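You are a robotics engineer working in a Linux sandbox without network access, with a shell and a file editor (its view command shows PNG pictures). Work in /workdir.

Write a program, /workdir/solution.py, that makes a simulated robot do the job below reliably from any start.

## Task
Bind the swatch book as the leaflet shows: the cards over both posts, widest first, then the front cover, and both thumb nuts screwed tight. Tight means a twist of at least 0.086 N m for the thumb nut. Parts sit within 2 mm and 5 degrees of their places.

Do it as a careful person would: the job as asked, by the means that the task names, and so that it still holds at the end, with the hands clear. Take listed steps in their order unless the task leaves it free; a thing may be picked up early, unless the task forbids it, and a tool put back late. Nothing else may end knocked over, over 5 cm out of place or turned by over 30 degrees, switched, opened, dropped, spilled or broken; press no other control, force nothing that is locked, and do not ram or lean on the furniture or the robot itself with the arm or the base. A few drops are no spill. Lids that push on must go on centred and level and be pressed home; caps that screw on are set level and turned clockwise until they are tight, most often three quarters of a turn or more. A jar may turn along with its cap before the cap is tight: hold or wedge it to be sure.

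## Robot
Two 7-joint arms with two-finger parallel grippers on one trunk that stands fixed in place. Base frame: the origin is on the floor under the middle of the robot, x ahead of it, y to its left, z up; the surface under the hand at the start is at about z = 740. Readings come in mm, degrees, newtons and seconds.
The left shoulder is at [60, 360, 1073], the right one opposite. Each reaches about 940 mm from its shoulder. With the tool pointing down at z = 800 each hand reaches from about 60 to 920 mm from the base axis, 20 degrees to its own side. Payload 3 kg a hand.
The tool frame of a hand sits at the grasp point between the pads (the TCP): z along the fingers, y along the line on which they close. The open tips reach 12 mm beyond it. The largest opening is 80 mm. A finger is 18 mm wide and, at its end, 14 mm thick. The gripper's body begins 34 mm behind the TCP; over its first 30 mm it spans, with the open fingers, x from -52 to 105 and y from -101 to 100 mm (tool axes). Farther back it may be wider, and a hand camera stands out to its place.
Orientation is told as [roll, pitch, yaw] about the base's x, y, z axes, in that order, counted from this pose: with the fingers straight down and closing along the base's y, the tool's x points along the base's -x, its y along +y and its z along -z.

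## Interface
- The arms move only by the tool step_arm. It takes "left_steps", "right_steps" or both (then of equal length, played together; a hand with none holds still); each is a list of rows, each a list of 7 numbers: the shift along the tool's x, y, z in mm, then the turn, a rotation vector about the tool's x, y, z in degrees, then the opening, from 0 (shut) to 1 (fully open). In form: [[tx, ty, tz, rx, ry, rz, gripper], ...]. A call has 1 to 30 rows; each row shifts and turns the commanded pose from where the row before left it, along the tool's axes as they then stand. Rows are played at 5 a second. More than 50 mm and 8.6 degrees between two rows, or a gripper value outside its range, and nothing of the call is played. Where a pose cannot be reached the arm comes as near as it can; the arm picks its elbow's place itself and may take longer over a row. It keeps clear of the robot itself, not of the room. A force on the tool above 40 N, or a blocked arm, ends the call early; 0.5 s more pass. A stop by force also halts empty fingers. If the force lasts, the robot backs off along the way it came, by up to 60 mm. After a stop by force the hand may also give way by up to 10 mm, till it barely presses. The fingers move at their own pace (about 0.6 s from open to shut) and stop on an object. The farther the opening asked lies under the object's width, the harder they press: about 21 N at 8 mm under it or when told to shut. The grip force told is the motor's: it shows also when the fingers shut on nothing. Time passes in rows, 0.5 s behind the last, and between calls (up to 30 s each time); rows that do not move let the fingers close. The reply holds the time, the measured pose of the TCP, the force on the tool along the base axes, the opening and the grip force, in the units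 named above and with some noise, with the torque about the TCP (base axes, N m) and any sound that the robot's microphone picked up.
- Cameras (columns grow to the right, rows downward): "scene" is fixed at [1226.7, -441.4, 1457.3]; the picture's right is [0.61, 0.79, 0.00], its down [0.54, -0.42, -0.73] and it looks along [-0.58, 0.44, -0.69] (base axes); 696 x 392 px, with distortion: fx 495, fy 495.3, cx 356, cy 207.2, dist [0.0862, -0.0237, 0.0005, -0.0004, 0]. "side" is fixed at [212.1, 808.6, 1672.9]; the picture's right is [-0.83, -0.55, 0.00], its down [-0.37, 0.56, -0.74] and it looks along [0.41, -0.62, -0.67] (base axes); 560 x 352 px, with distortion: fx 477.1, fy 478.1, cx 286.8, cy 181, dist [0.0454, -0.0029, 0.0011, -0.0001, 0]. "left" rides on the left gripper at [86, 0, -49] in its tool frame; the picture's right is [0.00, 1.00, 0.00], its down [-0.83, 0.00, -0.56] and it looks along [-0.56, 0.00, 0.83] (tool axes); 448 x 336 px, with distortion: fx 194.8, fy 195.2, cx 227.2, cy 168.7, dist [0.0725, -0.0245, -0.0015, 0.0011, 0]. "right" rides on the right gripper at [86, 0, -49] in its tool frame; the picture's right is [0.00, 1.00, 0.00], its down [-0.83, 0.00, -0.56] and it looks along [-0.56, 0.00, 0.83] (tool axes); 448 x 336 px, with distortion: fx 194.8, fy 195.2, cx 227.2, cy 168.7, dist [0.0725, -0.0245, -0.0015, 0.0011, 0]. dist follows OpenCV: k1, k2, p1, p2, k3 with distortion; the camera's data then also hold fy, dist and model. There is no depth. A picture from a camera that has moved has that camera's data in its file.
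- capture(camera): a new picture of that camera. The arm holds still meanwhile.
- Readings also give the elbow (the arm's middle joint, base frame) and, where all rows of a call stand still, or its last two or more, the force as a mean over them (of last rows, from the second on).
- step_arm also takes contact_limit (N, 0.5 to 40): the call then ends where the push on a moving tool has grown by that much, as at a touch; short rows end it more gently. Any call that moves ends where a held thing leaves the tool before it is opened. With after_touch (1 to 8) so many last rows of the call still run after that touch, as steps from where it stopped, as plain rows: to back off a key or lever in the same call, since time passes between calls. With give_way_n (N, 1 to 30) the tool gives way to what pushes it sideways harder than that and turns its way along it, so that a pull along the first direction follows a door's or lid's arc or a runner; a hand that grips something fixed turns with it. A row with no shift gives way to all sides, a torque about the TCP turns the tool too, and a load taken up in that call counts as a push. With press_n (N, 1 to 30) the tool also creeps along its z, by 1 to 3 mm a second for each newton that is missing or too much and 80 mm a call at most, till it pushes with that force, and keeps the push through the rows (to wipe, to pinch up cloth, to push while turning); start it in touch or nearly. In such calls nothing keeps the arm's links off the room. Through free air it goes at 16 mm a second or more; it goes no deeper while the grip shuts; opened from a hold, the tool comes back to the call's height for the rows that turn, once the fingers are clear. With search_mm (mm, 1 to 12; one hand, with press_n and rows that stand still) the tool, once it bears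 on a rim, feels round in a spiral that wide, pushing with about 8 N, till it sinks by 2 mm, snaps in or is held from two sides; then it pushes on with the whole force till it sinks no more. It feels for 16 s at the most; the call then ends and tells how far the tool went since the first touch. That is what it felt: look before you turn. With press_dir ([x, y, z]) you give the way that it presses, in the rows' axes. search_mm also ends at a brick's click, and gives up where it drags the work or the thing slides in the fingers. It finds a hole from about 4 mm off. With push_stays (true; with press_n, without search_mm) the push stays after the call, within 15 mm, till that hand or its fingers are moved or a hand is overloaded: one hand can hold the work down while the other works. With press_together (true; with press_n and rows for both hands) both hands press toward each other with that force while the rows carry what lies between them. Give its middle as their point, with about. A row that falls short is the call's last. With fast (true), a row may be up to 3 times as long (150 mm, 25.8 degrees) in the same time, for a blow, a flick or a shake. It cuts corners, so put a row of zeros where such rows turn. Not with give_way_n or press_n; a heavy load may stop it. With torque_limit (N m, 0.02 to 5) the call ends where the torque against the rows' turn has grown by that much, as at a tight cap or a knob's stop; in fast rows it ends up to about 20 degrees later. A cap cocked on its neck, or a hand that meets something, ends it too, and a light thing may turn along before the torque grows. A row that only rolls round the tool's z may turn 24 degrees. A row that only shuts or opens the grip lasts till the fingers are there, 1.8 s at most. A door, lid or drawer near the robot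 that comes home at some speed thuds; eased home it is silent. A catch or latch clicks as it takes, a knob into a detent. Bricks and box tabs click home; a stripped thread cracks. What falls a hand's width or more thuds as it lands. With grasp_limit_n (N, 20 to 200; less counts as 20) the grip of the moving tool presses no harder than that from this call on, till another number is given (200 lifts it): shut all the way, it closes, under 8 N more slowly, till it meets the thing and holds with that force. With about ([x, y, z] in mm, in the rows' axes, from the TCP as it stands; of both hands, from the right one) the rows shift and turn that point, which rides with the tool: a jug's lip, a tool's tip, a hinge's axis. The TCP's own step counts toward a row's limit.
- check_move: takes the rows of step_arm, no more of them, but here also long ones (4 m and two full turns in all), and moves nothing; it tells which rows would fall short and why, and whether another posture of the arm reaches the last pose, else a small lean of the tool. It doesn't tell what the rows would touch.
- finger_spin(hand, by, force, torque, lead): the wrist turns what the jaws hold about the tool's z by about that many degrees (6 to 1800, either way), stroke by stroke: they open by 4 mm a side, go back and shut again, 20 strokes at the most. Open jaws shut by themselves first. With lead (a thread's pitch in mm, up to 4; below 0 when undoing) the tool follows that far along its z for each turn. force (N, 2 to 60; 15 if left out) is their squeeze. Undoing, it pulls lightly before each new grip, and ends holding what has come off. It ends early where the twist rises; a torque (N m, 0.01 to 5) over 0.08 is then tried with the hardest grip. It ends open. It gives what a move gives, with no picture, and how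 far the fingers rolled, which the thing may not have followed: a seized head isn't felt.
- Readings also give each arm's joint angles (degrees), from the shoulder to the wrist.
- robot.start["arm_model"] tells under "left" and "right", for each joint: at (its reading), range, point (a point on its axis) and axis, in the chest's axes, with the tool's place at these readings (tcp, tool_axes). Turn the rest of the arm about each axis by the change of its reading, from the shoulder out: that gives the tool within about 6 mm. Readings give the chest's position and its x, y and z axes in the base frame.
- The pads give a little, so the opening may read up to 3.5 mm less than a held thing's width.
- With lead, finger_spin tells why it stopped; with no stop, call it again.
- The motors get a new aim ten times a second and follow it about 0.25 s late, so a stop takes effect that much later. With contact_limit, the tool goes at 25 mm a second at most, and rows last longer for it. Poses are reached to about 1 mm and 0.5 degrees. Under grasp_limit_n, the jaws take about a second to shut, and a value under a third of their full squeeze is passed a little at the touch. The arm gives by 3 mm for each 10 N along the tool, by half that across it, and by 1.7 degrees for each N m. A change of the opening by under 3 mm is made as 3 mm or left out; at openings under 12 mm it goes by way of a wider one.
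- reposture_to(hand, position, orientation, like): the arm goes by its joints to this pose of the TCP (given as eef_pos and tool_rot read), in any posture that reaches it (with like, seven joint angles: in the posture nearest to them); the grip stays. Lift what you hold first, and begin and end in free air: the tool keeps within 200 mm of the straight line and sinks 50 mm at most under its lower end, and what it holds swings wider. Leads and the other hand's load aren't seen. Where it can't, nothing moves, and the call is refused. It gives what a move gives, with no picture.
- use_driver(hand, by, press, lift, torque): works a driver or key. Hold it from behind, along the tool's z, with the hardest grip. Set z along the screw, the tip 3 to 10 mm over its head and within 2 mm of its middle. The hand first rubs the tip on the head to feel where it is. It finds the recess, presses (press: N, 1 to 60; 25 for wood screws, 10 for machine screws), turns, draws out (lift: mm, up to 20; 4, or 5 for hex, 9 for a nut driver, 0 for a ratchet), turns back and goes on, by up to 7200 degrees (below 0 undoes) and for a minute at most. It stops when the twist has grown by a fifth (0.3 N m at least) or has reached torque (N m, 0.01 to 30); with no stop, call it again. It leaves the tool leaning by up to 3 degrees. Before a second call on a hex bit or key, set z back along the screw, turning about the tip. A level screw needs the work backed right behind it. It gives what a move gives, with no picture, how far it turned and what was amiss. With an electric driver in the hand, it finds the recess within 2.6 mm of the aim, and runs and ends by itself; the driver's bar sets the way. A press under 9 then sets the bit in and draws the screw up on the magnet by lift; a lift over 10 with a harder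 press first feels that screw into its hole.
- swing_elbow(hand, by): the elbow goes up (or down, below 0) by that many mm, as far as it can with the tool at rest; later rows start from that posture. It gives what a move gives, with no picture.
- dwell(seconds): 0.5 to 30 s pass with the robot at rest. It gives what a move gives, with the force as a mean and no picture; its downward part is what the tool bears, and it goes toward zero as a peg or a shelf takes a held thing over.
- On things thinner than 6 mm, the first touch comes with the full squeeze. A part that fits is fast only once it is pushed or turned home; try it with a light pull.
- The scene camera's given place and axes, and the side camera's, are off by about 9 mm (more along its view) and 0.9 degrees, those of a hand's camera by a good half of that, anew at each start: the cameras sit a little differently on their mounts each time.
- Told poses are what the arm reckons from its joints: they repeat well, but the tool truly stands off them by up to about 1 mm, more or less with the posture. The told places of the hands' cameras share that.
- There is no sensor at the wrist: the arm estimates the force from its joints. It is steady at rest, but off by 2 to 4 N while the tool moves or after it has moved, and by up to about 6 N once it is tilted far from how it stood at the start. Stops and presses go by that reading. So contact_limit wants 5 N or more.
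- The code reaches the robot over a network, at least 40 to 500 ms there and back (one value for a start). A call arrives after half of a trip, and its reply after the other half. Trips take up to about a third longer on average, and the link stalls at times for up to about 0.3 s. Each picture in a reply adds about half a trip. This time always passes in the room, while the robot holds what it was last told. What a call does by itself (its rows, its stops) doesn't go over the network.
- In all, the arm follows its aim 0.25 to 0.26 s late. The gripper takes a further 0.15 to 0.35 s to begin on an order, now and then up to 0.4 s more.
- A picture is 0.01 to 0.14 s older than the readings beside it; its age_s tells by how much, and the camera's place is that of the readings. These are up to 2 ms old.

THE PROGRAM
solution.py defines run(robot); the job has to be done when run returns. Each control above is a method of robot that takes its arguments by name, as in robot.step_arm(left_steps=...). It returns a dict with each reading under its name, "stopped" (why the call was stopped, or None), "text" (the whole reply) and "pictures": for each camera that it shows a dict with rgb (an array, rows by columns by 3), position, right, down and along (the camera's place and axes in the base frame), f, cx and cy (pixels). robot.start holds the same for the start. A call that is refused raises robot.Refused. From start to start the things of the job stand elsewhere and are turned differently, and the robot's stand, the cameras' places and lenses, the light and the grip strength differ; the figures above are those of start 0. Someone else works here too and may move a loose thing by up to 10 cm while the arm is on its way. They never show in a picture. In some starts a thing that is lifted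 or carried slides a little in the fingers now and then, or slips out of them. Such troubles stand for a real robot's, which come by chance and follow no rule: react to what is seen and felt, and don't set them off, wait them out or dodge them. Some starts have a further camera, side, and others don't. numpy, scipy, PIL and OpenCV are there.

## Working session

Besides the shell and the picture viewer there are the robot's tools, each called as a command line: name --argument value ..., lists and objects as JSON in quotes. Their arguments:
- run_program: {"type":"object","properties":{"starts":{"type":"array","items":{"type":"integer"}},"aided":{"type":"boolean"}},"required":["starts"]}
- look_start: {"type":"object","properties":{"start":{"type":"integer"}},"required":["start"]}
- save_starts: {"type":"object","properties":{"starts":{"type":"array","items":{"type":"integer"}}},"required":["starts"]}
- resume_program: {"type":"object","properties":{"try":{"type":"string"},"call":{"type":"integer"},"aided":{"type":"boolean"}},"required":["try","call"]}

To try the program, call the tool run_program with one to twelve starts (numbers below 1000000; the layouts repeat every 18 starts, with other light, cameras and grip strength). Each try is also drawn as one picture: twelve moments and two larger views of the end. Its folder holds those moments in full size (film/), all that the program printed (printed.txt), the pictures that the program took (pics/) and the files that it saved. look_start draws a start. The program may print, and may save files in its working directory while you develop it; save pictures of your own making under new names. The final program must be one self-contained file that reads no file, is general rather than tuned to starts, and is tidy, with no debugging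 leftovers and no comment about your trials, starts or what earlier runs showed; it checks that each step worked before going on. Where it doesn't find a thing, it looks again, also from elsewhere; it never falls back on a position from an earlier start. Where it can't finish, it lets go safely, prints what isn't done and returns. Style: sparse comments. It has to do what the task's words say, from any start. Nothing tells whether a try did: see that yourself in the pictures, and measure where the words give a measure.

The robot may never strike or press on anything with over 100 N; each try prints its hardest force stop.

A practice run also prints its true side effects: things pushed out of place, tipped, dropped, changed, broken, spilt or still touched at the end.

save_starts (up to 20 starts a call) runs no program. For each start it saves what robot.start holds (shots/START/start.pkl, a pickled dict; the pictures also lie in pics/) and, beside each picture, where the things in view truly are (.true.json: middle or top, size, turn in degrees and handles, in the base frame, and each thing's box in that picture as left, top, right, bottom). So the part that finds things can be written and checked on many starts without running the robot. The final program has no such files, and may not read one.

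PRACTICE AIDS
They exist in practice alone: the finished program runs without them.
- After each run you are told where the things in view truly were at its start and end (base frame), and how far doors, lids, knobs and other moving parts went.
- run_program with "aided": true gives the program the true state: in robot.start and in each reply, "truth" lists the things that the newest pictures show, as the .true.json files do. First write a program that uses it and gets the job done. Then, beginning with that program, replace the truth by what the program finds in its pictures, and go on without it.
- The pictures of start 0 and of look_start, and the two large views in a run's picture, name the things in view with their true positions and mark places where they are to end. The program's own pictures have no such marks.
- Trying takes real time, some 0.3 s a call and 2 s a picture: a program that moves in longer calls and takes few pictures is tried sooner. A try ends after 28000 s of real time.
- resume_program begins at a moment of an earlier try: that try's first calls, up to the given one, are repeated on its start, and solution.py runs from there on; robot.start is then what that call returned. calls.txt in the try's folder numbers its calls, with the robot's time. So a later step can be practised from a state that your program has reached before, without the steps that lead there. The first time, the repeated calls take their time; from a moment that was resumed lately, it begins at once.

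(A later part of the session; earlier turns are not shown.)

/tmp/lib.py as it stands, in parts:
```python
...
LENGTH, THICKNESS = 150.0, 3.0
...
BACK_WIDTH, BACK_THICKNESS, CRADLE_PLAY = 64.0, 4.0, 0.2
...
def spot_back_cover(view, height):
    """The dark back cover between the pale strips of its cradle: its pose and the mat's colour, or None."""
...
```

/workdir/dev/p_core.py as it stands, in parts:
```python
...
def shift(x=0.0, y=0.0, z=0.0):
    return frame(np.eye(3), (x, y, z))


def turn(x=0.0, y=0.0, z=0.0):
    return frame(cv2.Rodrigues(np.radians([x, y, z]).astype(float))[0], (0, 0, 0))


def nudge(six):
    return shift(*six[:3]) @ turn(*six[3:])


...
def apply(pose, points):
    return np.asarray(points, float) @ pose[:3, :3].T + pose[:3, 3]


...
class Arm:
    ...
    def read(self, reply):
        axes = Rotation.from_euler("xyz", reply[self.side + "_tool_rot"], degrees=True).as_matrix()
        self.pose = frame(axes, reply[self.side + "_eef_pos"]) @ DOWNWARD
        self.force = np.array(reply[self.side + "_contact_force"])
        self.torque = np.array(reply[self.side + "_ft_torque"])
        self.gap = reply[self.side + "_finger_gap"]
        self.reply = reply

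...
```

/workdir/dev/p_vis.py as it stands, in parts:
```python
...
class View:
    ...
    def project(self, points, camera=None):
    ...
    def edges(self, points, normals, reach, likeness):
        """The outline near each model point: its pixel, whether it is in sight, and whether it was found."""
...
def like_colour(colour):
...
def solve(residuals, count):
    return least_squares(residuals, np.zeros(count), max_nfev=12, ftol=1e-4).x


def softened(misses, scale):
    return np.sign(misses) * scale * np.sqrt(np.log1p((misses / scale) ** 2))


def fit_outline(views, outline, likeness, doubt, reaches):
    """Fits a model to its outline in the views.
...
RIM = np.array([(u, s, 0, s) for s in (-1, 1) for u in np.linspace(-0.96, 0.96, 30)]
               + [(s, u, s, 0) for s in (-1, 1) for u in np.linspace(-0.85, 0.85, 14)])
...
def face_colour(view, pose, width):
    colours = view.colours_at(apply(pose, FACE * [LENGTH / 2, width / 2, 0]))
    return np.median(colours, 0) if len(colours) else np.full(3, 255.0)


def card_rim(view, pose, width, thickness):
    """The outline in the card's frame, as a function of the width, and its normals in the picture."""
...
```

```bash
cd /workdir; cat dev/p_vis.py
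```

```text
# ---------------------------------------------------------------- pictures

FINGER = [(x, y, z) for x in (-10, 10) for y, z in ((0, 12), (14, 12), (0, -6), (27, -30), (27, -42), (2, -42))]


class View:
    """A picture of a hand camera, with the tool pose that it was taken at."""

    def __init__(self, arm, picture):
        self.arm, self.lens = arm, picture
        self.tool, self.gap = arm.pose, arm.gap
        self.rgb = picture["rgb"].astype(np.float32)

    @property
    def camera(self):
        return self.tool @ self.arm.mount

    def project(self, points, camera=None):
        local = apply(inverse(self.camera if camera is None else camera), points)
        depth = np.maximum(local[..., 2], 1.0)
        x, y = local[..., 0] / depth, local[..., 1] / depth
        k1, k2, p1, p2, k3 = self.lens.get("dist", np.zeros(5))
        r2 = np.minimum(x * x + y * y, 2.6)
        gain = 1 + r2 * (k1 + r2 * (k2 + r2 * k3))
        u = x * gain + 2 * p1 * x * y + p2 * (r2 + 2 * x * x)
        v = y * gain + 2 * p2 * x * y + p1 * (r2 + 2 * y * y)
        return np.stack([self.lens["f"] * u + self.lens["cx"],
                         self.lens.get("fy", self.lens["f"]) * v + self.lens["cy"]], -1)

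    def colours(self, pixels):
        """Colours at the pixels, balanced so that the mat is grey."""
        grid = np.clip(pixels, -9, 9999).astype(np.float32).reshape(len(pixels), -1, 2)
        found = cv2.remap(self.rgb, grid, None, cv2.INTER_CUBIC, borderMode=cv2.BORDER_REPLICATE)
        return np.clip(found, 0, 255).reshape(*pixels.shape[:-1], 3) * self.arm.balance

    def colours_at(self, points):
        pixels = self.project(points)
        return self.colours(pixels)[self.sees(pixels)]

    def sees(self, pixels):
        """Which pixels lie in the picture and clear of the gripper."""
        rows, columns = self.rgb.shape[:2]
        free = np.zeros((rows, columns), np.uint8)
        palm = self.project(apply(self.tool, [12, 0, -32]))[1]
        free[4:int(min(rows, palm)) - 4, 4:-4] = 1
        for side in (-1, 1):
            finger = apply(self.tool, (np.array(FINGER) + [0, self.gap / 2, 0]) * [1, side, 1])
            hull = cv2.convexHull(np.round(self.project(finger)).astype(np.int32))
            cv2.fillConvexPoly(free, hull, 0)
            cv2.polylines(free, [hull], True, 0, 3)
        u, v = np.moveaxis(np.round(np.clip(pixels, 0, [columns - 1, rows - 1])).astype(int), -1, 0)
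        return free[v, u] > 0

    def edges(self, points, normals, reach, likeness):
        """The outline near each model point: its pixel, whether it is in sight, and whether it was found."""
        start = self.project(points)
        steps = np.arange(-reach - 2.5, reach + 2.6, 0.5)
        line = start[:, None] + normals[:, None] * steps[:, None]
        sideways = normals[:, None, ::-1] * [1, -1]
        profile = sum(self.colours(line + k * sideways) for k in (-1, 0, 1)) / 3
        slope = 2 * np.linalg.norm(ndimage.gaussian_filter1d(profile, 1.3, axis=1, order=1), axis=2)
        like = likeness(profile)
        before, here, after = slope[:, 3:-5], slope[:, 4:-4], slope[:, 5:-3]
        score = np.sqrt(here) * like[:, :-8] * (1 - 0.7 * like[:, 8:]) * (here >= before) * (here > after) * (here > 6)
        best = np.arange(len(points)), score.argmax(1)
        fine = 0.25 * (before - after)[best] / np.minimum((before - 2 * here + after)[best], -1e-6)
        found = start + normals * (steps[4:-4][best[1]] + np.clip(fine, -0.5, 0.5))[:, None]
        in_sight = self.sees(start)
        return found, in_sight, in_sight & self.sees(found) & (score[best] > 0.8)

    def from_above(self, height, centre, half, scale):
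        """The picture laid onto a level plane; returns it with the mask of what is seen and its first corner."""
        corner = np.array(centre[:2]) - half
        x, y = np.meshgrid(*(low + np.arange(0, 2 * half, scale) for low in corner))
        pixels = self.project(np.stack([x, y, np.full_like(x, height)], -1))
        return cv2.GaussianBlur(self.colours(pixels), (0, 0), 0.8), self.sees(pixels), corner


def tint(colours):
    logs = np.log(np.asarray(colours) + 20)
    return logs - logs.mean(-1, keepdims=True)


def like_colour(colour):
    spread = 0.12 + 0.3 * norm(tint(colour))
    shading = 0.4 + norm(tint(colour))

    def likeness(colours):
        hue = np.linalg.norm(tint(colours) - tint(colour), axis=-1) / spread
        light = np.log((colours.mean(-1) + 20) / (colour.mean() + 20)) / shading
        return 1 / (1 + (hue ** 2 + light ** 2) ** 2)
    return likeness


def yellowness(colours):
    return tint(colours) @ [0.5, 0.5, -1.0]


def like_brass(colours):
    yellow = yellowness(colours)
    redness = tint(colours) @ [1.0, -1.0, 0.0] / np.maximum(yellow, 0.1)
    return np.clip((yellow - 0.25) / 0.4, 0, 1) * np.clip((0.45 - abs(redness - 0.33)) / 0.15, 0, 1)


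def patches(view, height, centre, half, scale, masks_of):
    """Yields the middle, length, width, direction and fullness of the box round each patch of each mask."""
    flat, seen, corner = view.from_above(height, centre, half, scale)
    for mask in masks_of(flat):
        mask = cv2.morphologyEx((mask & seen).astype(np.uint8), cv2.MORPH_OPEN, np.ones((3, 3)))
        for contour in cv2.findContours(mask, cv2.RETR_LIST, cv2.CHAIN_APPROX_SIMPLE)[0]:
            middle, (a, b), angle = cv2.minAreaRect(contour)
            if a * b * scale ** 2 > 150 and cv2.contourArea(contour, True) < 0:
                yield (corner + scale * np.array(middle), scale * (max(a, b) + 0.5), scale * (min(a, b) + 0.5),
                       angle + 90 * (b > a), cv2.contourArea(cv2.convexHull(contour)) / (a * b))


def solve(residuals, count):
    return least_squares(residuals, np.zeros(count), max_nfev=12, ftol=1e-4).x


def softened(misses, scale):
    return np.sign(misses) * scale * np.sqrt(np.log1p((misses / scale) ** 2))


def fit_outline(views, outline, likeness, doubt, reaches):
    """Fits a model to its outline in the views.

    outline(view, values) gives the points as a function of the values, and their outward normals in the picture.
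    doubt is how far each value may be from zero. Returns the values and the share of the outline that agrees.
    """
    values, doubt = np.zeros(len(doubt)), np.array(doubt, float)
    for reach in reaches:
        seen, in_sight = [], 0
        for view in views:
            points, normals = outline(view, values)
            found, visible, good = view.edges(points(values), normals, reach, likeness)
            seen.append((view, points, found[good], normals[good], good))
            in_sight += max(visible.sum(), 0.4 * len(visible))

        def misses(trial):
            return np.concatenate([((view.project(points(trial)[good]) - found) * normals).sum(1)
                                   for view, points, found, normals, good in seen])
        values = values + solve(lambda step: np.r_[softened(misses(values + step), reach / 4), (values + step) / doubt],
                                len(doubt))
    return values, (abs(misses(values)) < 0.9).sum() / in_sight


# ---------------------------------------------------------------- cards

RIM = np.array([(u, s, 0, s) for s in (-1, 1) for u in np.linspace(-0.96, 0.96, 30)]
               + [(s, u, s, 0) for s in (-1, 1) for u in np.linspace(-0.85, 0.85, 14)])
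FACE = np.array([(s * u, v, 0) for s in (-1, 1) for u in (0.56, 0.62, 0.8, 0.88) for v in (-0.6, -0.3, 0, 0.3, 0.6)])


class Card:
    """A card or cover. Its pose is the middle of its top face, x along it and y toward the holes."""

    def __init__(self, pose, width, colour):
        self.pose, self.width, self.colour = pose, width, colour
        self.measured = False


def holes(pose, width, height=0.0):
    return apply(pose, [(end * HOLE_X, width / 2 - HOLE_INSET, height) for end in (-1, 1)])


def face_colour(view, pose, width):
    colours = view.colours_at(apply(pose, FACE * [LENGTH / 2, width / 2, 0]))
    return np.median(colours, 0) if len(colours) else np.full(3, 255.0)


def card_rim(view, pose, width, thickness):
    """The outline in the card's frame, as a function of the width, and its normals in the picture."""
    outward = np.c_[RIM[:, 2:], np.zeros(len(RIM))]
    top = np.c_[RIM[:, :2] * [LENGTH / 2, width / 2], np.zeros(len(RIM))]
    side_shows = ((apply(inverse(pose), view.camera[:3, 3]) - top) * outward).sum(1) > 0
    along = view.project(apply(pose, top + np.cross(UP, outward))) - view.project(apply(pose, top))
    return (lambda wide: np.c_[RIM[:, :2] * [LENGTH / 2, wide / 2], -thickness * side_shows],
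            unit(along[:, ::-1] * [-1, 1]))


def fit_card(view, pose, width, doubt, reaches=(12, 7, 3, 1.5)):
    """Refines a card's pose and width; doubt is for x, y, z, the three turns and the width."""
    def outline(view, values):
        rim, normals = card_rim(view, pose @ nudge(values[:6]), width + values[6], THICKNESS)
        return lambda trial: apply(pose @ nudge(trial[:6]), rim(width + trial[6])), normals
    values, share = fit_outline([view], outline, like_colour(face_colour(view, pose, width)), doubt, reaches)
    return pose @ nudge(values[:6]), width + values[6], share


def with_holes_ahead(view, pose, width, height=0.0):
    """The pose or its half turn, whichever has its holes where the face is interrupted."""
    ring = np.array([(np.cos(a), np.sin(a), 0) for a in np.arange(0, 6.2, 0.52)])

    def contrast(trial):
        total = 0.0
        for hole in holes(trial, width, height):
            inner, outer = (view.colours_at(hole + radius * ring @ trial[:3, :3].T) for radius in (1.5, 7.0))
            if len(inner) and len(outer):
                total += np.linalg.norm(inner - np.median(outer, 0), axis=1).mean()
        return total
    return max((pose, pose @ turn(z=180)), key=contrast)


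def dark_masks(flat):
    return (flat.max(-1) < level for level in (30, 40, 52, 66, 82, 100, 120, 145))


def card_masks(flat):
    tints = tint(flat)
    for angle in np.radians(np.arange(0, 360, 45)):
        strength = tints @ unit(np.cos(angle - np.radians([0, 120, 240])))
        yield from (strength > level for level in (0.12, 0.22, 0.34, 0.48, 0.65))
    yield from dark_masks(flat)


def spot_cards(view, height, centre, half):
    """Card-shaped patches of one colour, the best first."""
    boxes = [box for box in patches(view, height, centre, half, 2.0, card_masks)
             if abs(box[1] - LENGTH) < 24 and 24 < box[2] < 74 and box[4] > 0.8]
    tried, cards = [], []
    for middle, _, width, angle, _ in sorted(boxes, key=lambda box: abs(box[1] - LENGTH)):
        if any(norm(middle - other) < 5 for other in tried):
            continue
        tried.append(middle)
        pose, width, share = fit_card(view, shift(*middle, height) @ turn(z=angle), width,
                                      (10, 10, 1.5, 1.5, 1, 10, 10), (4, 2.5, 1.5))
        colour = face_colour(view, pose, width)
        if share > 0.55 and 27 < width < 63:
            cards.append((share, Card(with_holes_ahead(view, pose, width), width, colour)))
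    return [card for _, card in sorted(cards, key=lambda entry: -entry[0])]


def spot_back_cover(view, height):
    """The dark back cover between the pale strips of its cradle: its pose and the mat's colour, or None."""
    def band(pose, beyond):
        rim = RIM[:, :2] * [LENGTH / 2, BACK_WIDTH / 2] * np.where(RIM[:, 2:] == 0, 0.75, 1) + beyond * RIM[:, 2:]
        return view.colours_at(apply(pose, np.c_[rim, np.zeros(len(rim))]))
    ahead = view.camera[:3, 3] + 300 * view.camera[:3, 2]
    boxes = [box for box in patches(view, height, ahead, 420, 2.0, dark_masks)
             if abs(box[1] - LENGTH) < 20 and abs(box[2] - BACK_WIDTH) < 13 and box[4] > 0.85]
    for middle, _, _, angle, _ in sorted(boxes, key=lambda box: abs(box[1] - LENGTH) + abs(box[2] - BACK_WIDTH)):
        pose = shift(*middle, height) @ turn(z=angle)
        face, strips, mat = (band(pose, beyond) for beyond in (-12, 6, 28))
        if min(len(face), len(strips), len(mat)) > 0.6 * len(RIM):
            face, strips, mat = (np.median(colours, 0) for colours in (face, strips, mat))
            if face.max() < 0.8 * mat.max() and strips[0] > 1.1 * mat[0] and yellowness(strips) > yellowness(mat) + 0.05:
                return pose
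    return None


def calibrate(arm, views, book):
    """Fits the camera's place on the hand and the back cover's pose to the views; returns the pose and the share that agrees."""
    doubt = np.array([6, 6, 6, 0.7, 0.7, 0.7])
    along_strips = (abs(RIM[:, :2]) < [0.85, 0.75]).any(1)
    rim = np.c_[RIM[:, :2] * [LENGTH / 2, BACK_WIDTH / 2] + CRADLE_PLAY * RIM[:, 2:], np.zeros(len(RIM))]
    level = book[2, 3]
    for reach in (14, 7, 3, 1.5):
        seen, in_sight = [], 0
        for view in views:
            normals = card_rim(view, book, BACK_WIDTH, 0)[1]
            found, visible, good = view.edges(apply(book, rim), normals, reach if view is views[-1] else min(reach, 3),
                                              like_colour(face_colour(view, book, BACK_WIDTH)))
            good &= along_strips
            seen.append((view, rim[good], found[good], normals[good]))
            in_sight += (visible & along_strips).sum()

        def moved(step):
            return arm.mount @ nudge(step[:6]), book @ shift(*step[6:9]) @ turn(z=step[9])

        def misses(mount, pose):
            return np.concatenate([((view.project(apply(pose, points), view.tool @ mount) - found) * normals).sum(1)
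                                   for view, points, found, normals in seen])

        def residuals(step):
            mount, pose = moved(step)
            off = inverse(arm.told_mount) @ mount
            return np.r_[softened(misses(mount, pose), reach / 4), np.r_[off[:3, 3], turn_of(off)] / doubt,
                         (pose[2, 3] - level) / 4]
        arm.mount, book = moved(solve(residuals, 10))
    return book, (abs(misses(arm.mount, book)) < 0.9).sum() / max(in_sight, 1)


# ---------------------------------------------------------------- nuts and posts

def fit_brass(views, top, radius, height, doubt, reaches=(8, 4, 2), axes=np.eye(3)):
    """Refines the middle of the top of an upright brass cylinder."""
    circle = np.array([(radius * np.cos(a), radius * np.sin(a), 0) for a in np.radians(np.arange(0, 360, 7.5))])
    body = np.vstack([circle, circle - height * UP]) @ axes.T

    def outline(view, values):
        pixels = view.project(top + values + body)
        hull = cv2.convexHull(pixels.astype(np.float32), returnPoints=False)[:, 0]
        loop = np.r_[hull, hull[0]]
        sides = np.diff(pixels[loop], axis=0)
        run = np.r_[0, np.cumsum(np.linalg.norm(sides, axis=1))]
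        marks = (np.arange(48) + 0.5) / 48 * run[-1]
        rim = np.stack([np.interp(marks, run, column) for column in body[loop].T], 1)
        return lambda trial: top + trial + rim, unit(sides[np.searchsorted(run, marks) - 1, ::-1] * [1, -1])
    values, share = fit_outline(views, outline, like_brass, doubt, reaches)
    return top + values, share


def spot_nuts(view, height, centre, half):
    """Tops of the nuts in sight, the best first."""
    def masks(flat):
        yellow = yellowness(flat) * (like_brass(flat) > 0)
        return (yellow > level for level in (0.3, 0.45, 0.6, 0.8, 1.0))
    tried, nuts = [], []
    for middle, length, width, _, _ in patches(view, height - NUT_HEIGHT / 2, centre, half, 1.5, masks):
        if not (13 < width < 30 and 16 < length < 46) or any(norm(middle - other) < 3 for other in tried):
            continue
        tried.append(middle)
        top, share = fit_brass([view], np.r_[middle, height], NUT_RADIUS, NUT_HEIGHT, (8, 8, 0.3), (4, 2.5, 1.5))
        if share > 0.5:
            nuts.append((share, top))
    return [top for _, top in sorted(nuts, key=lambda entry: -entry[0])]
```

```bash
cd /workdir; cat dev/p_plan.py dev/p_dev.py dev/p_truthrun.py dev/t_vis.py dev/show.py
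```

```text
LENGTH, THICK, SPAN, INSET = 150.0, 3.0, 52.5, 11.0
def tip_depth(lean): return 12.2*np.cos(np.radians(lean)) + 8.6*abs(np.sin(np.radians(lean)))
def hold(yaw, lean, along, deep, roll=0):
    return turn(x=roll) @ turn(z=yaw) @ shift(along, 0, tip_depth(lean) - deep) @ turn(y=lean) @ DOWNWARD
def over_posts(book, width, height, tip):
    return book @ shift(0, 32 - INSET, height) @ turn(x=tip) @ shift(y=INSET - width / 2)
def strain(arm, pose):
    m = arm.margin(pose)
    return np.inf if m < 5 else 0.03*max(0, 22-m)**2
def plan(arms, card, width, goal_of, tips=(0, 2, 3.5, 5)):
    best = None
    for arm, yaw, lean, along in itertools.product(arms, (0, 180), (0, 6, 12, 18, 24, 30, 35), (-10, 0, 10, 20, 30, 38)):
        c1, roll = min((strain(arm, card @ hold(yaw, lean, along, 8.5-abs(r)*.4, r)) + abs(r), r) for r in (0, 2.5, -2.5, 4.5, -4.5))
        if c1 == np.inf: continue
        H = hold(yaw, lean, along, 8.5)
        c2, tip = min((strain(arm, goal_of(t) @ H) + 0.8*t, t) for t in tips)
        cost = 0.1*abs(lean-24) + 0.05*abs(along-20) + c1 + c2
        if cost < np.inf and (best is None or cost < best[0]): best = (cost, arm, yaw, lean, along, tip, arm.margin(card @ hold(yaw, lean, along, 8.5, roll)), arm.margin(goal_of(tip) @ H), roll)
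    return best
import pickle, time
np.set_printoptions(suppress=True, linewidth=200, precision=2)
KNOWN = ('t:', 'left_', 'right_', 'chest', 'left joints allow', 'right joints allow', 'truth')
def log_move(a, goal, options):
    L = a.reply; h = a.side
    extra = [l for l in L['text'].split('\n') if not l.startswith(KNOWN)]
    print(' ', h[0], L['t'], L[h+'_eef_pos'], L[h+'_tool_rot'], 'e', (a.pose-goal)[:3, 3].round(1), 'F', L[h+'_contact_force'], 'T', L[h+'_ft_torque'], 'g', L[h+'_finger_gap'], L[h+'_grasp_force'], *extra)
def run(robot):
    data = []
    try: run2(robot, data)
    finally: pickle.dump((robot.start, data), open('data.pkl', 'wb'))
def run2(robot, data):
    arms = L, R = Arm(robot, 'left'), Arm(robot, 'right')
    T = {t['name']: t for t in robot.start['truth']}
    nuts = sorted([t['centre'] for t in robot.start['truth'] if t['name'] == 'thumb nut'], key=lambda c: -c[1])
    def shot(a, tag, name=None):
        r = robot.capture(camera=a.side)
        data.append(dict(tag=tag, name=name, side=a.side, pose=a.pose, gap=a.gap, pic=r['pictures'][a.side], truth=r['truth']))
        T.update({t['name']: t for t in r['truth']})
        got = sorted([t for t in r['truth'] if t['name'] == name], key=lambda t: norm((t['centre']-a.pose[:3, 3])[:2]))
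        print('#', len(data)-1, tag, [(t['centre'], t['yaw'], t['tilt'], apply(inverse(a.pose), t['centre']).round(0).tolist()) for t in got[:1]], T['back cover']['centre'], T['back cover']['tilt'])
        return got[0] if got else None
    def use(a): [b.park() for b in arms if b is not a]
    book = shift(*T['back cover']['centre'][:2], 750) @ turn(z=-90)
    for a in arms:
        a.travel(shift(660, 200*a.sign, 960) @ turn(y=15) @ DOWNWARD, 900, opening=0); print('GRIP', a.reply[a.side+'_grasp_force']); a.move(opening=80, rest=4); shot(a, 'survey')
    for a in arms:
        use(a); s = a.sign
        for p, yaw, lean in [((0, 0, 60), -70, -5), ((0, 0, 100), 0, 0), ((0, 20*s, 75), 80, 25), ((10, 20*s, 48), 90, 25)]:
            a.travel(a.within_reach(shift(*(book[:3, 3]+p)) @ turn(z=yaw*s) @ turn(y=lean) @ DOWNWARD), 820); shot(a, 'calib')
    vacant = []
    def carry(name, w, b, goal):
        _, a, yaw, lean, along, tip, _, _, roll = b
        use(a); print('==', name, a.side, b[2:])
        H = hold(yaw, lean, along, 8.5-abs(roll)*.4, roll)
        for _ in range(3):
            t = T[name]; card = shift(*t['centre'][:2], t['foot_top_z'][1]) @ turn(z=t['yaw'])
            P = card @ H
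            if t['foot_top_z'][1] < 756: P = shift(z=5.5) @ P
            a.travel(shift(z=45) @ P, 820, opening=w+18); shot(a, 'pre', name)
            if norm(np.subtract(T[name]['centre'], t['centre'])) > 3: print('MOVED'); continue
            a.move(P, step=15); shot(a, 'at', name)
            if norm(np.subtract(T[name]['centre'], t['centre'])) > 3: print('MOVED'); continue
            break
        a.move(opening=w-6, rest=4); H = inverse(card) @ a.pose
        a.move(shift(z=36) @ P, step=12); shot(a, 'lifted', name); vacant.append(card)
        Q = goal(tip) @ H
        a.travel(shift(z=12) @ Q, a.aim[2, 3]); t = shot(a, 'over', name)
        if a.gap < w-4: print('LOST'); a.travel(shift(z=60) @ a.aim, 800, opening=80); shot(a, 'lost', name); return False
        e = np.array(t['centre'])-(a.aim @ inverse(H))[:3, 3]; e[2] = 0
        if norm(e) > 1.2: Q = shift(*-e) @ Q
        a.move(Q, step=3, contact_limit=6); shot(a, 'down', name)
        a.move(opening=w+14, rest=4); a.move(shift(z=35) @ Q); shot(a, 'placed', name)
        return True
    for name in sorted([n for n in T if 'card' in n or 'front' in n], key=lambda n: -T[n]['size'][1]):
        for _ in range(3):
            t = T[name]; w = t['size'][1]; card = shift(*t['centre'][:2], t['foot_top_z'][1]) @ turn(z=t['yaw'])
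            goal = lambda tip: over_posts(book, w, 23.5, tip)
            b = plan(arms, card, w, goal)
            if b is None:
                goal = lambda tip: vacant[0]; b = plan(arms, card, w, goal, (0,))
                if b: carry(name, w, b, goal)
            elif carry(name, w, b, goal): break
    for i, (nut, s) in enumerate(zip(nuts, (1, -1))):
        post = apply(book, [-SPAN*s, 21, 26])
        a = min(arms, key=lambda a: norm(a.shoulder-post)); use(a)
        home = np.degrees(np.arctan2(*(post-a.shoulder)[[1, 0]]))
        G = lambda yaw, lean: turn(z=yaw) @ shift(z=tip_depth(lean)-10-3*np.cos(np.radians(lean))) @ turn(y=lean) @ DOWNWARD @ shift(z=-3)
        H = G(home, -16) if i == 0 else G(98*a.sign, 30)
        print('== nut', a.side, a.posture(shift(*post) @ shift(z=8) @ H))
        a.travel(shift(*post) @ shift(z=22) @ H, 820, opening=60); shot(a, 'post')
        for _ in range(3):
            P = shift(*nut[:2], 758) @ H
            a.travel(shift(z=35) @ P, 820, opening=44); t = shot(a, 'npre', 'thumb nut')
            if t and norm(np.subtract(t['centre'], nut)) > 3: print('MOVED'); nut = t['centre']; continue
            break
        a.move(P, step=15); shot(a, 'nat', 'thumb nut'); a.move(opening=15, rest=4); a.move(shift(z=42) @ P, step=12)
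        Q = shift(*post) @ shift(z=12) @ H
        a.travel(shift(z=4) @ Q, a.aim[2, 3]); shot(a, 'nover', 'thumb nut')
        if a.gap < 17: print('LOST'); a.travel(shift(z=60) @ a.aim, 800, opening=80); shot(a, 'nlost', 'thumb nut'); continue
        ang = np.random.rand()*6.28; Q = shift(2*np.cos(ang), 2*np.sin(ang)) @ Q
        a.move(shift(z=2) @ Q); a.move(shift(z=-1) @ Q, step=2); shot(a, 'ntouch', 'thumb nut')
        a.move(rest=3, press_n=5, search_mm=4, press_dir=[float(v) for v in -a.pose[2, :3]]); a.aim = a.pose; shot(a, 'nseat', 'thumb nut')
        top = (a.pose @ inverse(H))[:3, 3]
        a.move(opening=40, rest=3); a.move(shift(z=25) @ a.aim); t = shot(a, 'nset', 'thumb nut')
        top = np.array(t['centre'])+[0, 0, 6]
        S = lambda k, dz=0: shift(*top) @ shift(z=dz) @ G(home+k, -16)
        a.travel(S(45), 815)
        stops = 0
        for k in range(28):
            a.move(opening=16, rest=2)
            s = a.move(*[S(45-j*7.5, -1) for j in range(1, 13)], torque_limit=0.2, rest=0); stops += bool(s)
            a.move(a.aim, a.aim, a.aim, S(0), S(45), opening=32, fast=True, swing=16, rest=0)
            top[2] = max(780, top[2]-0.175)
            if k % 6 == 5: shot(a, 'nturn', 'thumb nut')
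        a.move(shift(z=25) @ a.aim, opening=60); shot(a, 'ndone', 'thumb nut')
    use(None)
import sys; sys.path.insert(0,'/tmp')
from lib import *
W={'purple':58,'orange':53,'green':48,'yellow':43,'red':38,'front':32}
def load(run):
    st,D=pickle.load(open(f'/workdir/runs/{run}/data.pkl','rb'))
    class R: start=st
    arms={s:Arm(R,s) for s in('left','right')}
    for d in D:
        a=arms[d['side']]; a.pose=d['pose']; a.gap=d['gap']; d['view']=View(a,d['pic'])
    return st,D,arms
def cal(st,D,arms,verbose=True):
    bc=np.array([t for t in st['truth'] if t['name']=='back cover'][0]['centre'])-[0,0,11]
    found=[spot_back_cover(d['view'],750) for d in D if d['tag']=='survey']
    if verbose: print('spot',[None if f is None else (f[:3,3]-bc).round(0) for f in found])
    for a in arms.values():
        book=([f for f in found if f is not None]+[shift(*bc)@shift(5,-6)@turn(z=92)])[0]; V=[]
        cs=[d for d in D if d['tag']=='calib' and d['side']==a.side]
        for d in [cs[1],cs[0]]+cs[2:]:
            V.append(d['view']); book,sh=calibrate(a,V,book)
        a.book=with_holes_ahead(V[2],book,64,15)
        mat=np.median(np.vstack([v.colours_at(apply(book,np.c_[RIM[:,:2]*[105,62],np.zeros(len(RIM))])) for v in V]),0); a.balance=(mat.mean()/mat).astype(np.float32)
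        off=inverse(a.told_mount)@a.mount
        if verbose: print(' ',a.side,(book[:3,3]-bc).round(1),round(heading(a.book),2),round(sh,2),off[:3,3].round(1),turn_of(off).round(1),mat.round())
if __name__=='__main__':
    for s in (0,1,2,5,6,9):
        t=time.time(); st,D,arms=load(f'010_start{s}'); cal(st,D,arms); print(time.time()-t)
        pickle.dump({k:(a.mount,a.balance,a.book) for k,a in arms.items()},open(f'/tmp/cal{s}.pkl','wb'))
import sys, cv2, numpy as np, pickle
# cols scale run:idx,idx run:tag
cols, sc = int(sys.argv[1]), float(sys.argv[2]); ims = []
for a in sys.argv[3:]:
    r, ids = a.split(':'); D = pickle.load(open(f'/workdir/runs/{r}/data.pkl', 'rb'))[1]
    for k in ids.split(','):
        for i in ([int(k)] if k.lstrip('-').isdigit() else [j for j, d in enumerate(D) if d['tag'] == k]):
            im = np.ascontiguousarray(D[i]['pic']['rgb'][..., ::-1]); im = cv2.resize(im, (int(448*sc), int(336*sc)), interpolation=cv2.INTER_CUBIC if sc > 1 else cv2.INTER_AREA)
            cv2.putText(im, f'{r[9:]}:{i} {D[i]["tag"]}', (3, 14), 0, .5, (255, 0, 255), 1); ims.append(im)
while len(ims) % cols: ims.append(np.zeros_like(ims[0]))
cv2.imwrite('/tmp/m.png', np.vstack([np.hstack(ims[i:i+cols]) for i in range(0, len(ims), cols)]))
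```

View /workdir/start0/pics/000_scene.png

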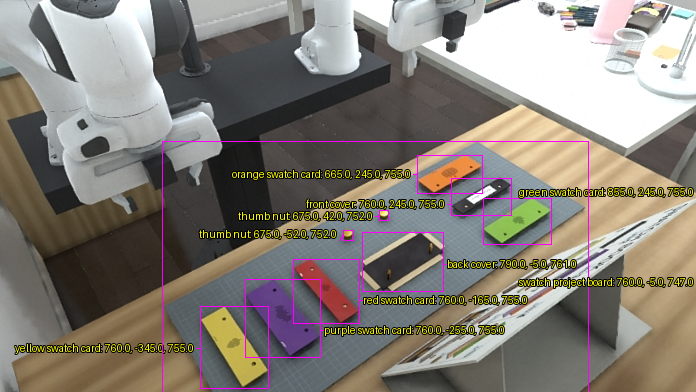

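```bash
cd /workdir; python3 dev/show.py 4 1 010_start0:survey,calib 010_start5:survey,calib; nproc; free -g
```

```text
2
               total        used        free      shared  buff/cache   available
Mem:               3           0           3           0           0           3
Swap:              0           0           0
```

View /tmp/m.png

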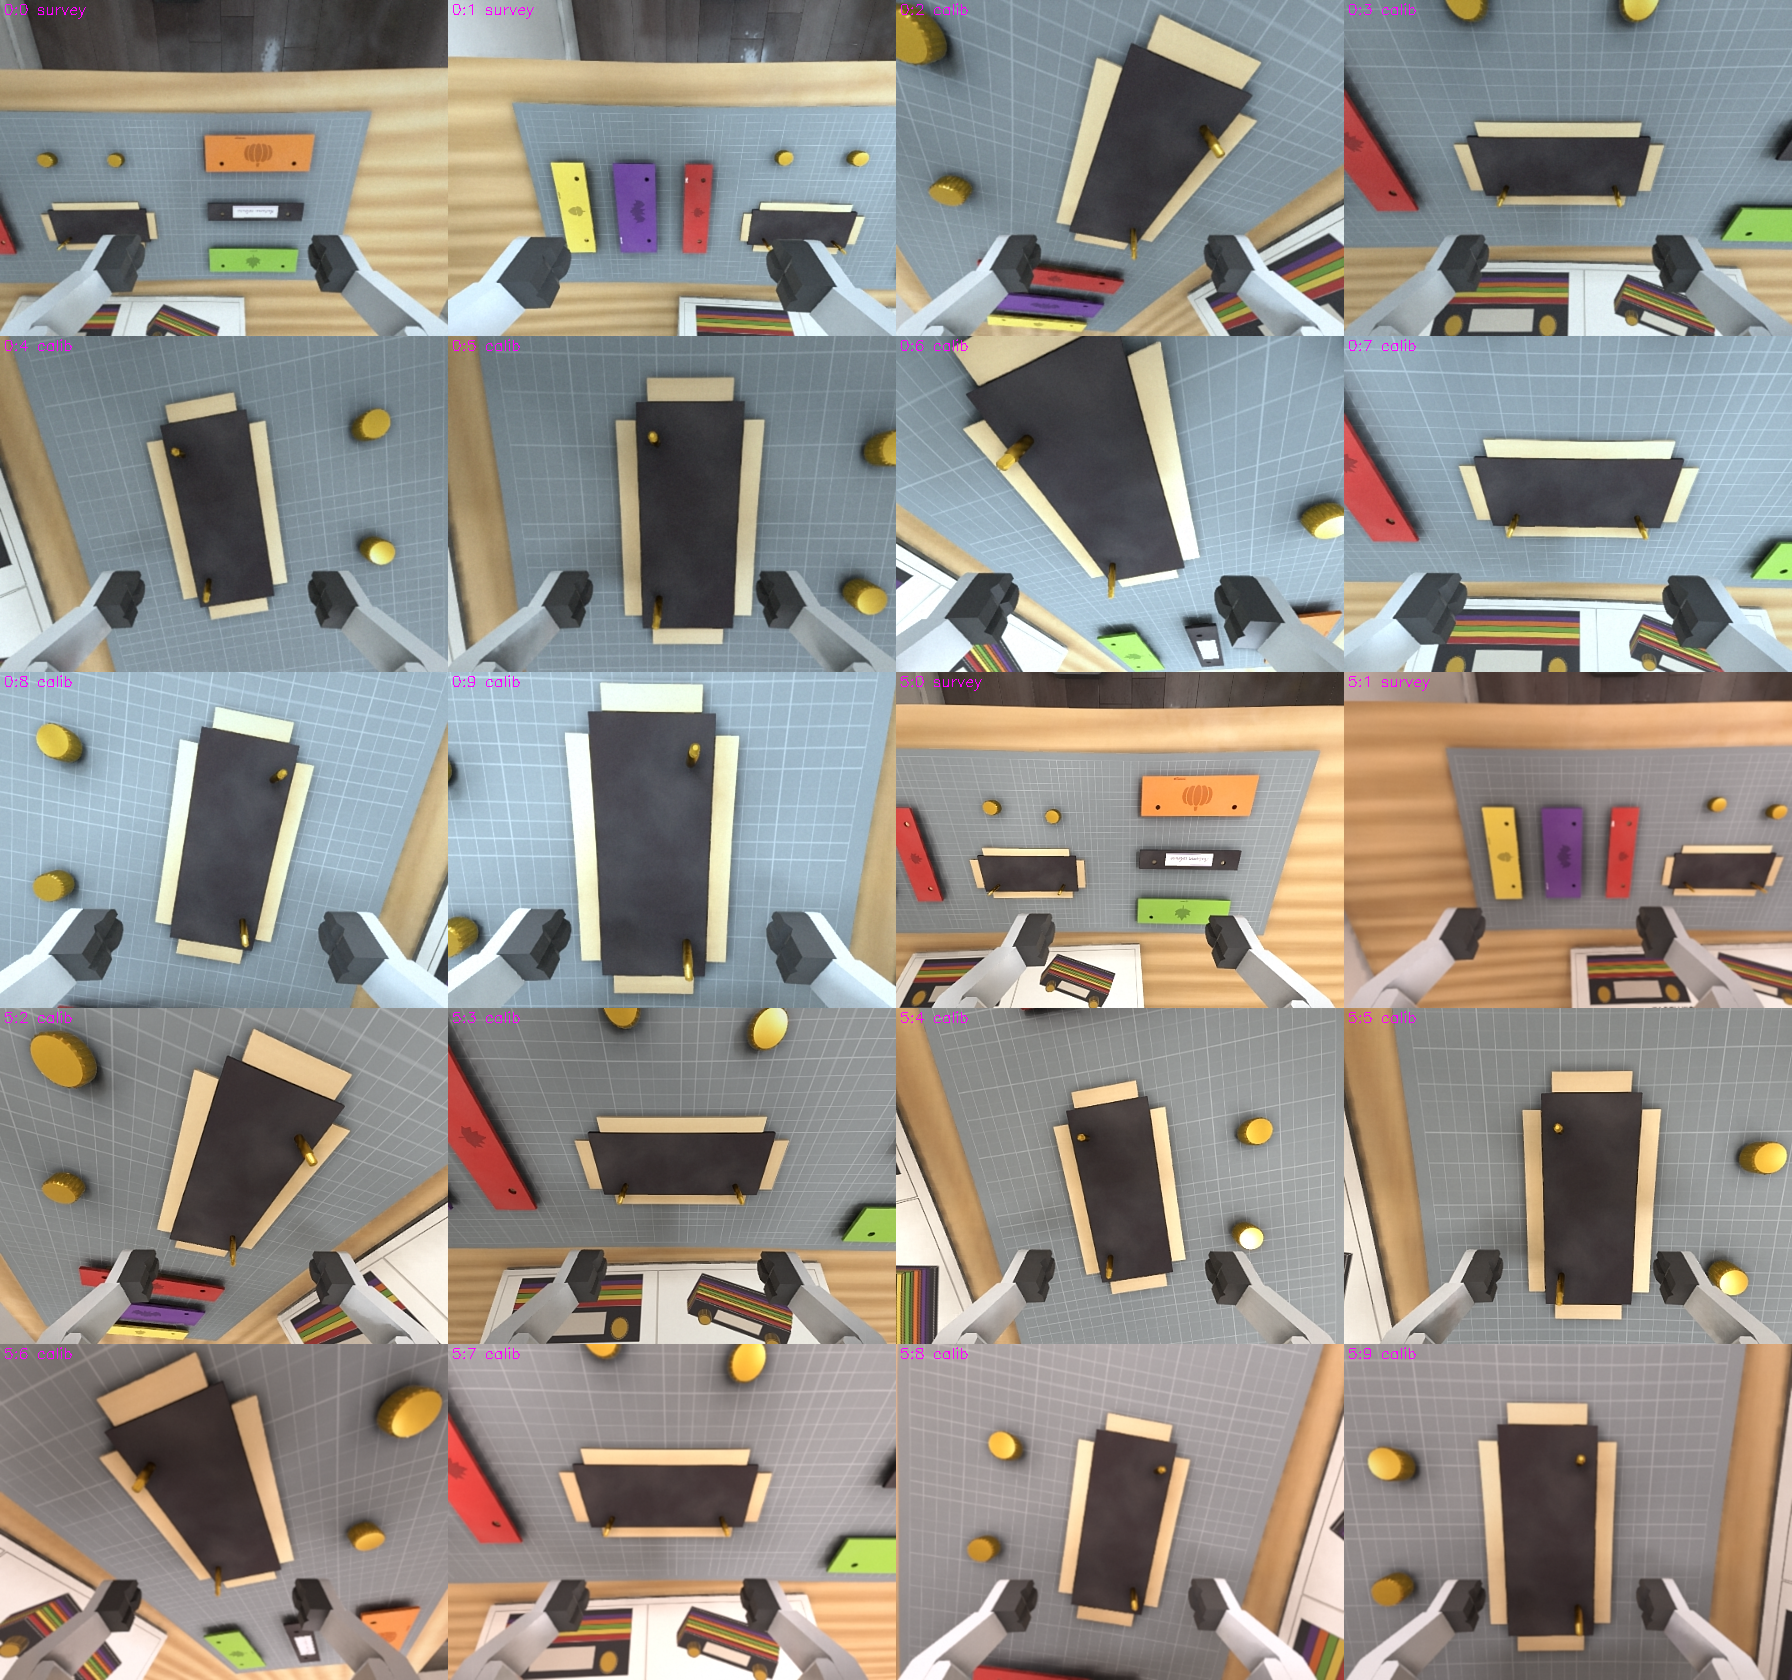

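```bash
cd /workdir; cat > dev/mklib.sh <<'E'
cd /workdir/dev; cat p_core.py p_move.py p_vis.py p_dev.py > /tmp/lib.py
E
python3 - <<'E'
import re
p='/workdir/dev/t_vis.py'; s=open(p).read()
s=s.replace("""        book=([f for f in found if f is not None]+[shift(*bc)@shift(5,-6)@turn(z=92)])[0]; V=[]
        cs=[d for d in D if d['tag']=='calib' and d['side']==a.side]
""","""        cs=[d for d in D if d['tag']=='calib' and d['side']==a.side]; V=[]
        book=spot_back_cover(cs[1]['view'],750)
""")
open(p,'w').write(s)
E
sh dev/mklib.sh; python3 dev/t_vis.py
```

```text
spot [array([-4., -4.,  0.]), array([1., 9., 0.])]
  left [ 0.2 -0.2 -0.8] -90.15 0.98 [0.9 1.4 6.1] [-0.4 -0.   0. ] [124. 140. 148.]
  right [-0.  -0.4 -0.3] -90.52 0.96 [ 3.2  6.  20.6] [-0.1 -0.2 -0.2] [157. 180. 195.]
1.127403736114502
spot [array([-2., -2.,  0.]), array([ -9., -15.,   0.])]
  left [0.7 0.5 1.5] -90.39 0.98 [-0.1  1.8 -4.6] [0.1 0.7 0.5] [154. 156. 149.]
  right [-0.4 -1.9 -0.3] -90.69 0.98 [-0.4  1.1 -6.1] [-0.9 -0.   0.2] [181. 178. 169.]
0.9686167240142822
spot [None, array([ 1., -2.,  0.])]
  left [-0.2  0.2  0.4] -90.32 0.98 [ 0.9 -3.2 -0.5] [0.  0.3 0.4] [138. 140. 139.]
  right [-0.3 -1.  -0.5] -90.59 0.98 [-0.3 -4.8 -2. ] [-0.3 -0.1  0.4] [155. 159. 158.]
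0.8454158306121826
spot [array([2., 7., 0.]), array([ -2., -16.,   0.])]
  left [ 9.   7.1 -6.9] -90.18 0.62 [ 1.5 -1.4  8. ] [-0.2  0.  -0.2] [136. 138. 137.]
  right [ 0.4 -0.8 -1.8] -90.34 0.98 [ 3.9 -1.5 -3.1] [-0.4  0.7  0.3] [151. 144. 143.]
0.9364547729492188
spot [array([-6.,  6.,  0.]), array([-2., -2.,  0.])]
  left [ 0.2  0.5 -1. ] -90.31 0.98 [-0.7 -0.1 -4.2] [-0.4 -0.2 -0.1] [141. 141. 135.]
  right [ 0.4  0.1 -0.3] -89.92 0.98 [ 0.8 -3.8  8.2] [-1.   0.5  0.4] [152. 149. 142.]
0.9713492393493652
spot [array([-13.,  -1.,   0.]), None]
  left [-0.3  0.3  0.2] -90.36 0.98 [3.2 7.8 1. ] [-0.3 -0.   0.1] [163. 163. 157.]
  right [ 9.7 -5.9 -7.2] -90.11 0.62 [-6.2  3.7 -3.3] [-0.4  0.4  0.3] [167. 166. 162.]
0.9303090572357178
```

```bash
cd /workdir; python3 - <<'E'
p='/workdir/dev/p_vis.py'; s=open(p).read()
a=s.index("def calibrate("); b=s.index("# ---------------------------------------------------------------- nuts and posts")
s=s[:a]+'''def back_cover_edges(view, pose):
    """Points of the back cover's rim with the pixels that they are seen at, and the normals there."""
    rim = np.c_[RIM[:, :2] * [LENGTH / 2, BACK_WIDTH / 2] + CRADLE_PLAY * RIM[:, 2:], np.zeros(len(RIM))]
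    normals = card_rim(view, pose, BACK_WIDTH, 0)[1]
    likeness = like_colour(face_colour(view, pose, BACK_WIDTH))

    def placed(values):
        return apply(pose @ nudge(values), rim)
    values, _ = fit_outline([view], lambda *_: (placed, normals), likeness, (20, 20, 20, 2, 2, 10), (12, 6, 3))
    found, _, good = view.edges(placed(values), normals, 1.5, likeness)
    good &= (abs(RIM[:, :2]) < [0.85, 0.75]).any(1)
    return view, rim[good], found[good], normals[good]


def calibrate(arm, sightings, book):
    """Fits the camera's place on the hand and the back cover's pose; returns the pose and the share that agrees."""
    def moved(values):
        return arm.told_mount @ nudge(values[:6]), book @ shift(*values[6:9]) @ turn(z=values[9])

    def misses(mount, pose):
        return np.concatenate([((view.project(apply(pose, points), view.tool @ mount) - found) * normals).sum(1)
                               for view, points, found, normals in sightings])
    values, doubt = np.zeros(10), np.array([6, 6, 6, 0.7, 0.7, 0.7, 50, 50, 4, 20])
    for scale in (20, 2, 0.4):
        values = values + solve(lambda step: np.r_[softened(misses(*moved(values + step)), scale),
                                                   (values + step) / doubt], 10)
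    arm.mount, pose = moved(values)
    return pose, np.mean(abs(misses(arm.mount, pose)) < 0.9)


'''+s[b:]
s=s.replace('''its cradle: its pose and the mat's colour, or None."""''','''its cradle: its pose, or None."""''')
open(p,'w').write(s)
p='/workdir/dev/t_vis.py'; s=open(p).read()
s=s.replace("""            V.append(d['view']); book,sh=calibrate(a,V,book)
""","""            V.append(d['view']); p=spot_back_cover(d['view'],750)
            if p is None: print('none'); continue
            if p[:3,0]@book[:3,0]<0: p=p@turn(z=180)
            S.append(back_cover_edges(d['view'],p))
        book,sh=calibrate(a,S,book); print([len(x[1]) for x in S],end='')
""").replace("V=[]\n","V=[]; S=[]\n")
open(p,'w').write(s)
E
sh dev/mklib.sh; python3 dev/t_vis.py
```

```text
spot [array([-4., -4.,  0.]), array([1., 9., 0.])]
[73, 74, 76, 75]  left [ 0.2 -0.2 -0.8] -90.14 1.0 [0.9 1.5 6.1] [-0.4 -0.   0. ] [124. 140. 148.]
none
[74, 72, 76]  right [-0.4 -0.3  0.3] -90.93 0.99 [ 4.1  5.8 19.9] [-0.2 -0.5  0.1] [156. 180. 195.]
1.3092615604400635
spot [array([-2., -2.,  0.]), array([ -9., -15.,   0.])]
[74, 74, 76, 75]  left [0.7 0.5 1.5] -90.39 1.0 [-0.1  1.8 -4.6] [0.1 0.6 0.5] [154. 156. 149.]
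[74, 71, 74, 75]  right [-0.2 -2.  -0.9] -90.6 0.96 [ 0.   1.9 -5.5] [-0.7 -0.1  0.1] [181. 178. 169.]
1.5073835849761963
spot [None, array([ 1., -2.,  0.])]
[73, 74, 76, 74]  left [-0.2  0.2  0.3] -90.33 1.0 [ 0.9 -3.3 -0.4] [0.  0.3 0.4] [138. 140. 139.]
[74, 74, 76, 74]  right [-0.3 -1.  -0.4] -90.6 1.0 [-0.2 -4.8 -2.1] [-0.3 -0.1  0.4] [155. 159. 158.]
1.3372392654418945
spot [array([2., 7., 0.]), array([ -2., -16.,   0.])]
[74, 74, 76, 74]  left [-0.3  0.6 -0.2] -90.34 1.0 [-3.3 -5.7 -3.3] [-0.3 -0.5 -0.2] [137. 139. 137.]
[74, 61, 76, 74]  right [ 0.4 -1.2 -1.3] -90.17 1.0 [ 4.1 -1.  -3.4] [-0.3  0.6  0.1] [150. 144. 143.]
1.4518468379974365
spot [array([-6.,  6.,  0.]), array([-2., -2.,  0.])]
[74, 74, 76, 75]  left [ 0.2  0.5 -0.9] -90.3 1.0 [-0.8 -0.  -4.3] [-0.4 -0.2 -0.1] [141. 141. 135.]
[74, 74, 76, 74]  right [ 0.4  0.1 -0.3] -89.92 1.0 [ 0.8 -3.8  8.2] [-1.   0.5  0.4] [152. 149. 142.]
1.3985741138458252
spot [array([-13.,  -1.,   0.]), None]
[73, 74, 74, 76]  left [-0.3  0.3  0.2] -90.36 1.0 [3.2 7.8 1. ] [-0.3 -0.   0.1] [163. 163. 157.]
[74, 66, 76, 75]  right [0.7 0.1 0.5] -89.93 0.95 [ -0.3   1.1 -15.3] [-0.3  0.5  0.1] [166. 166. 162.]
1.4686338901519775
```

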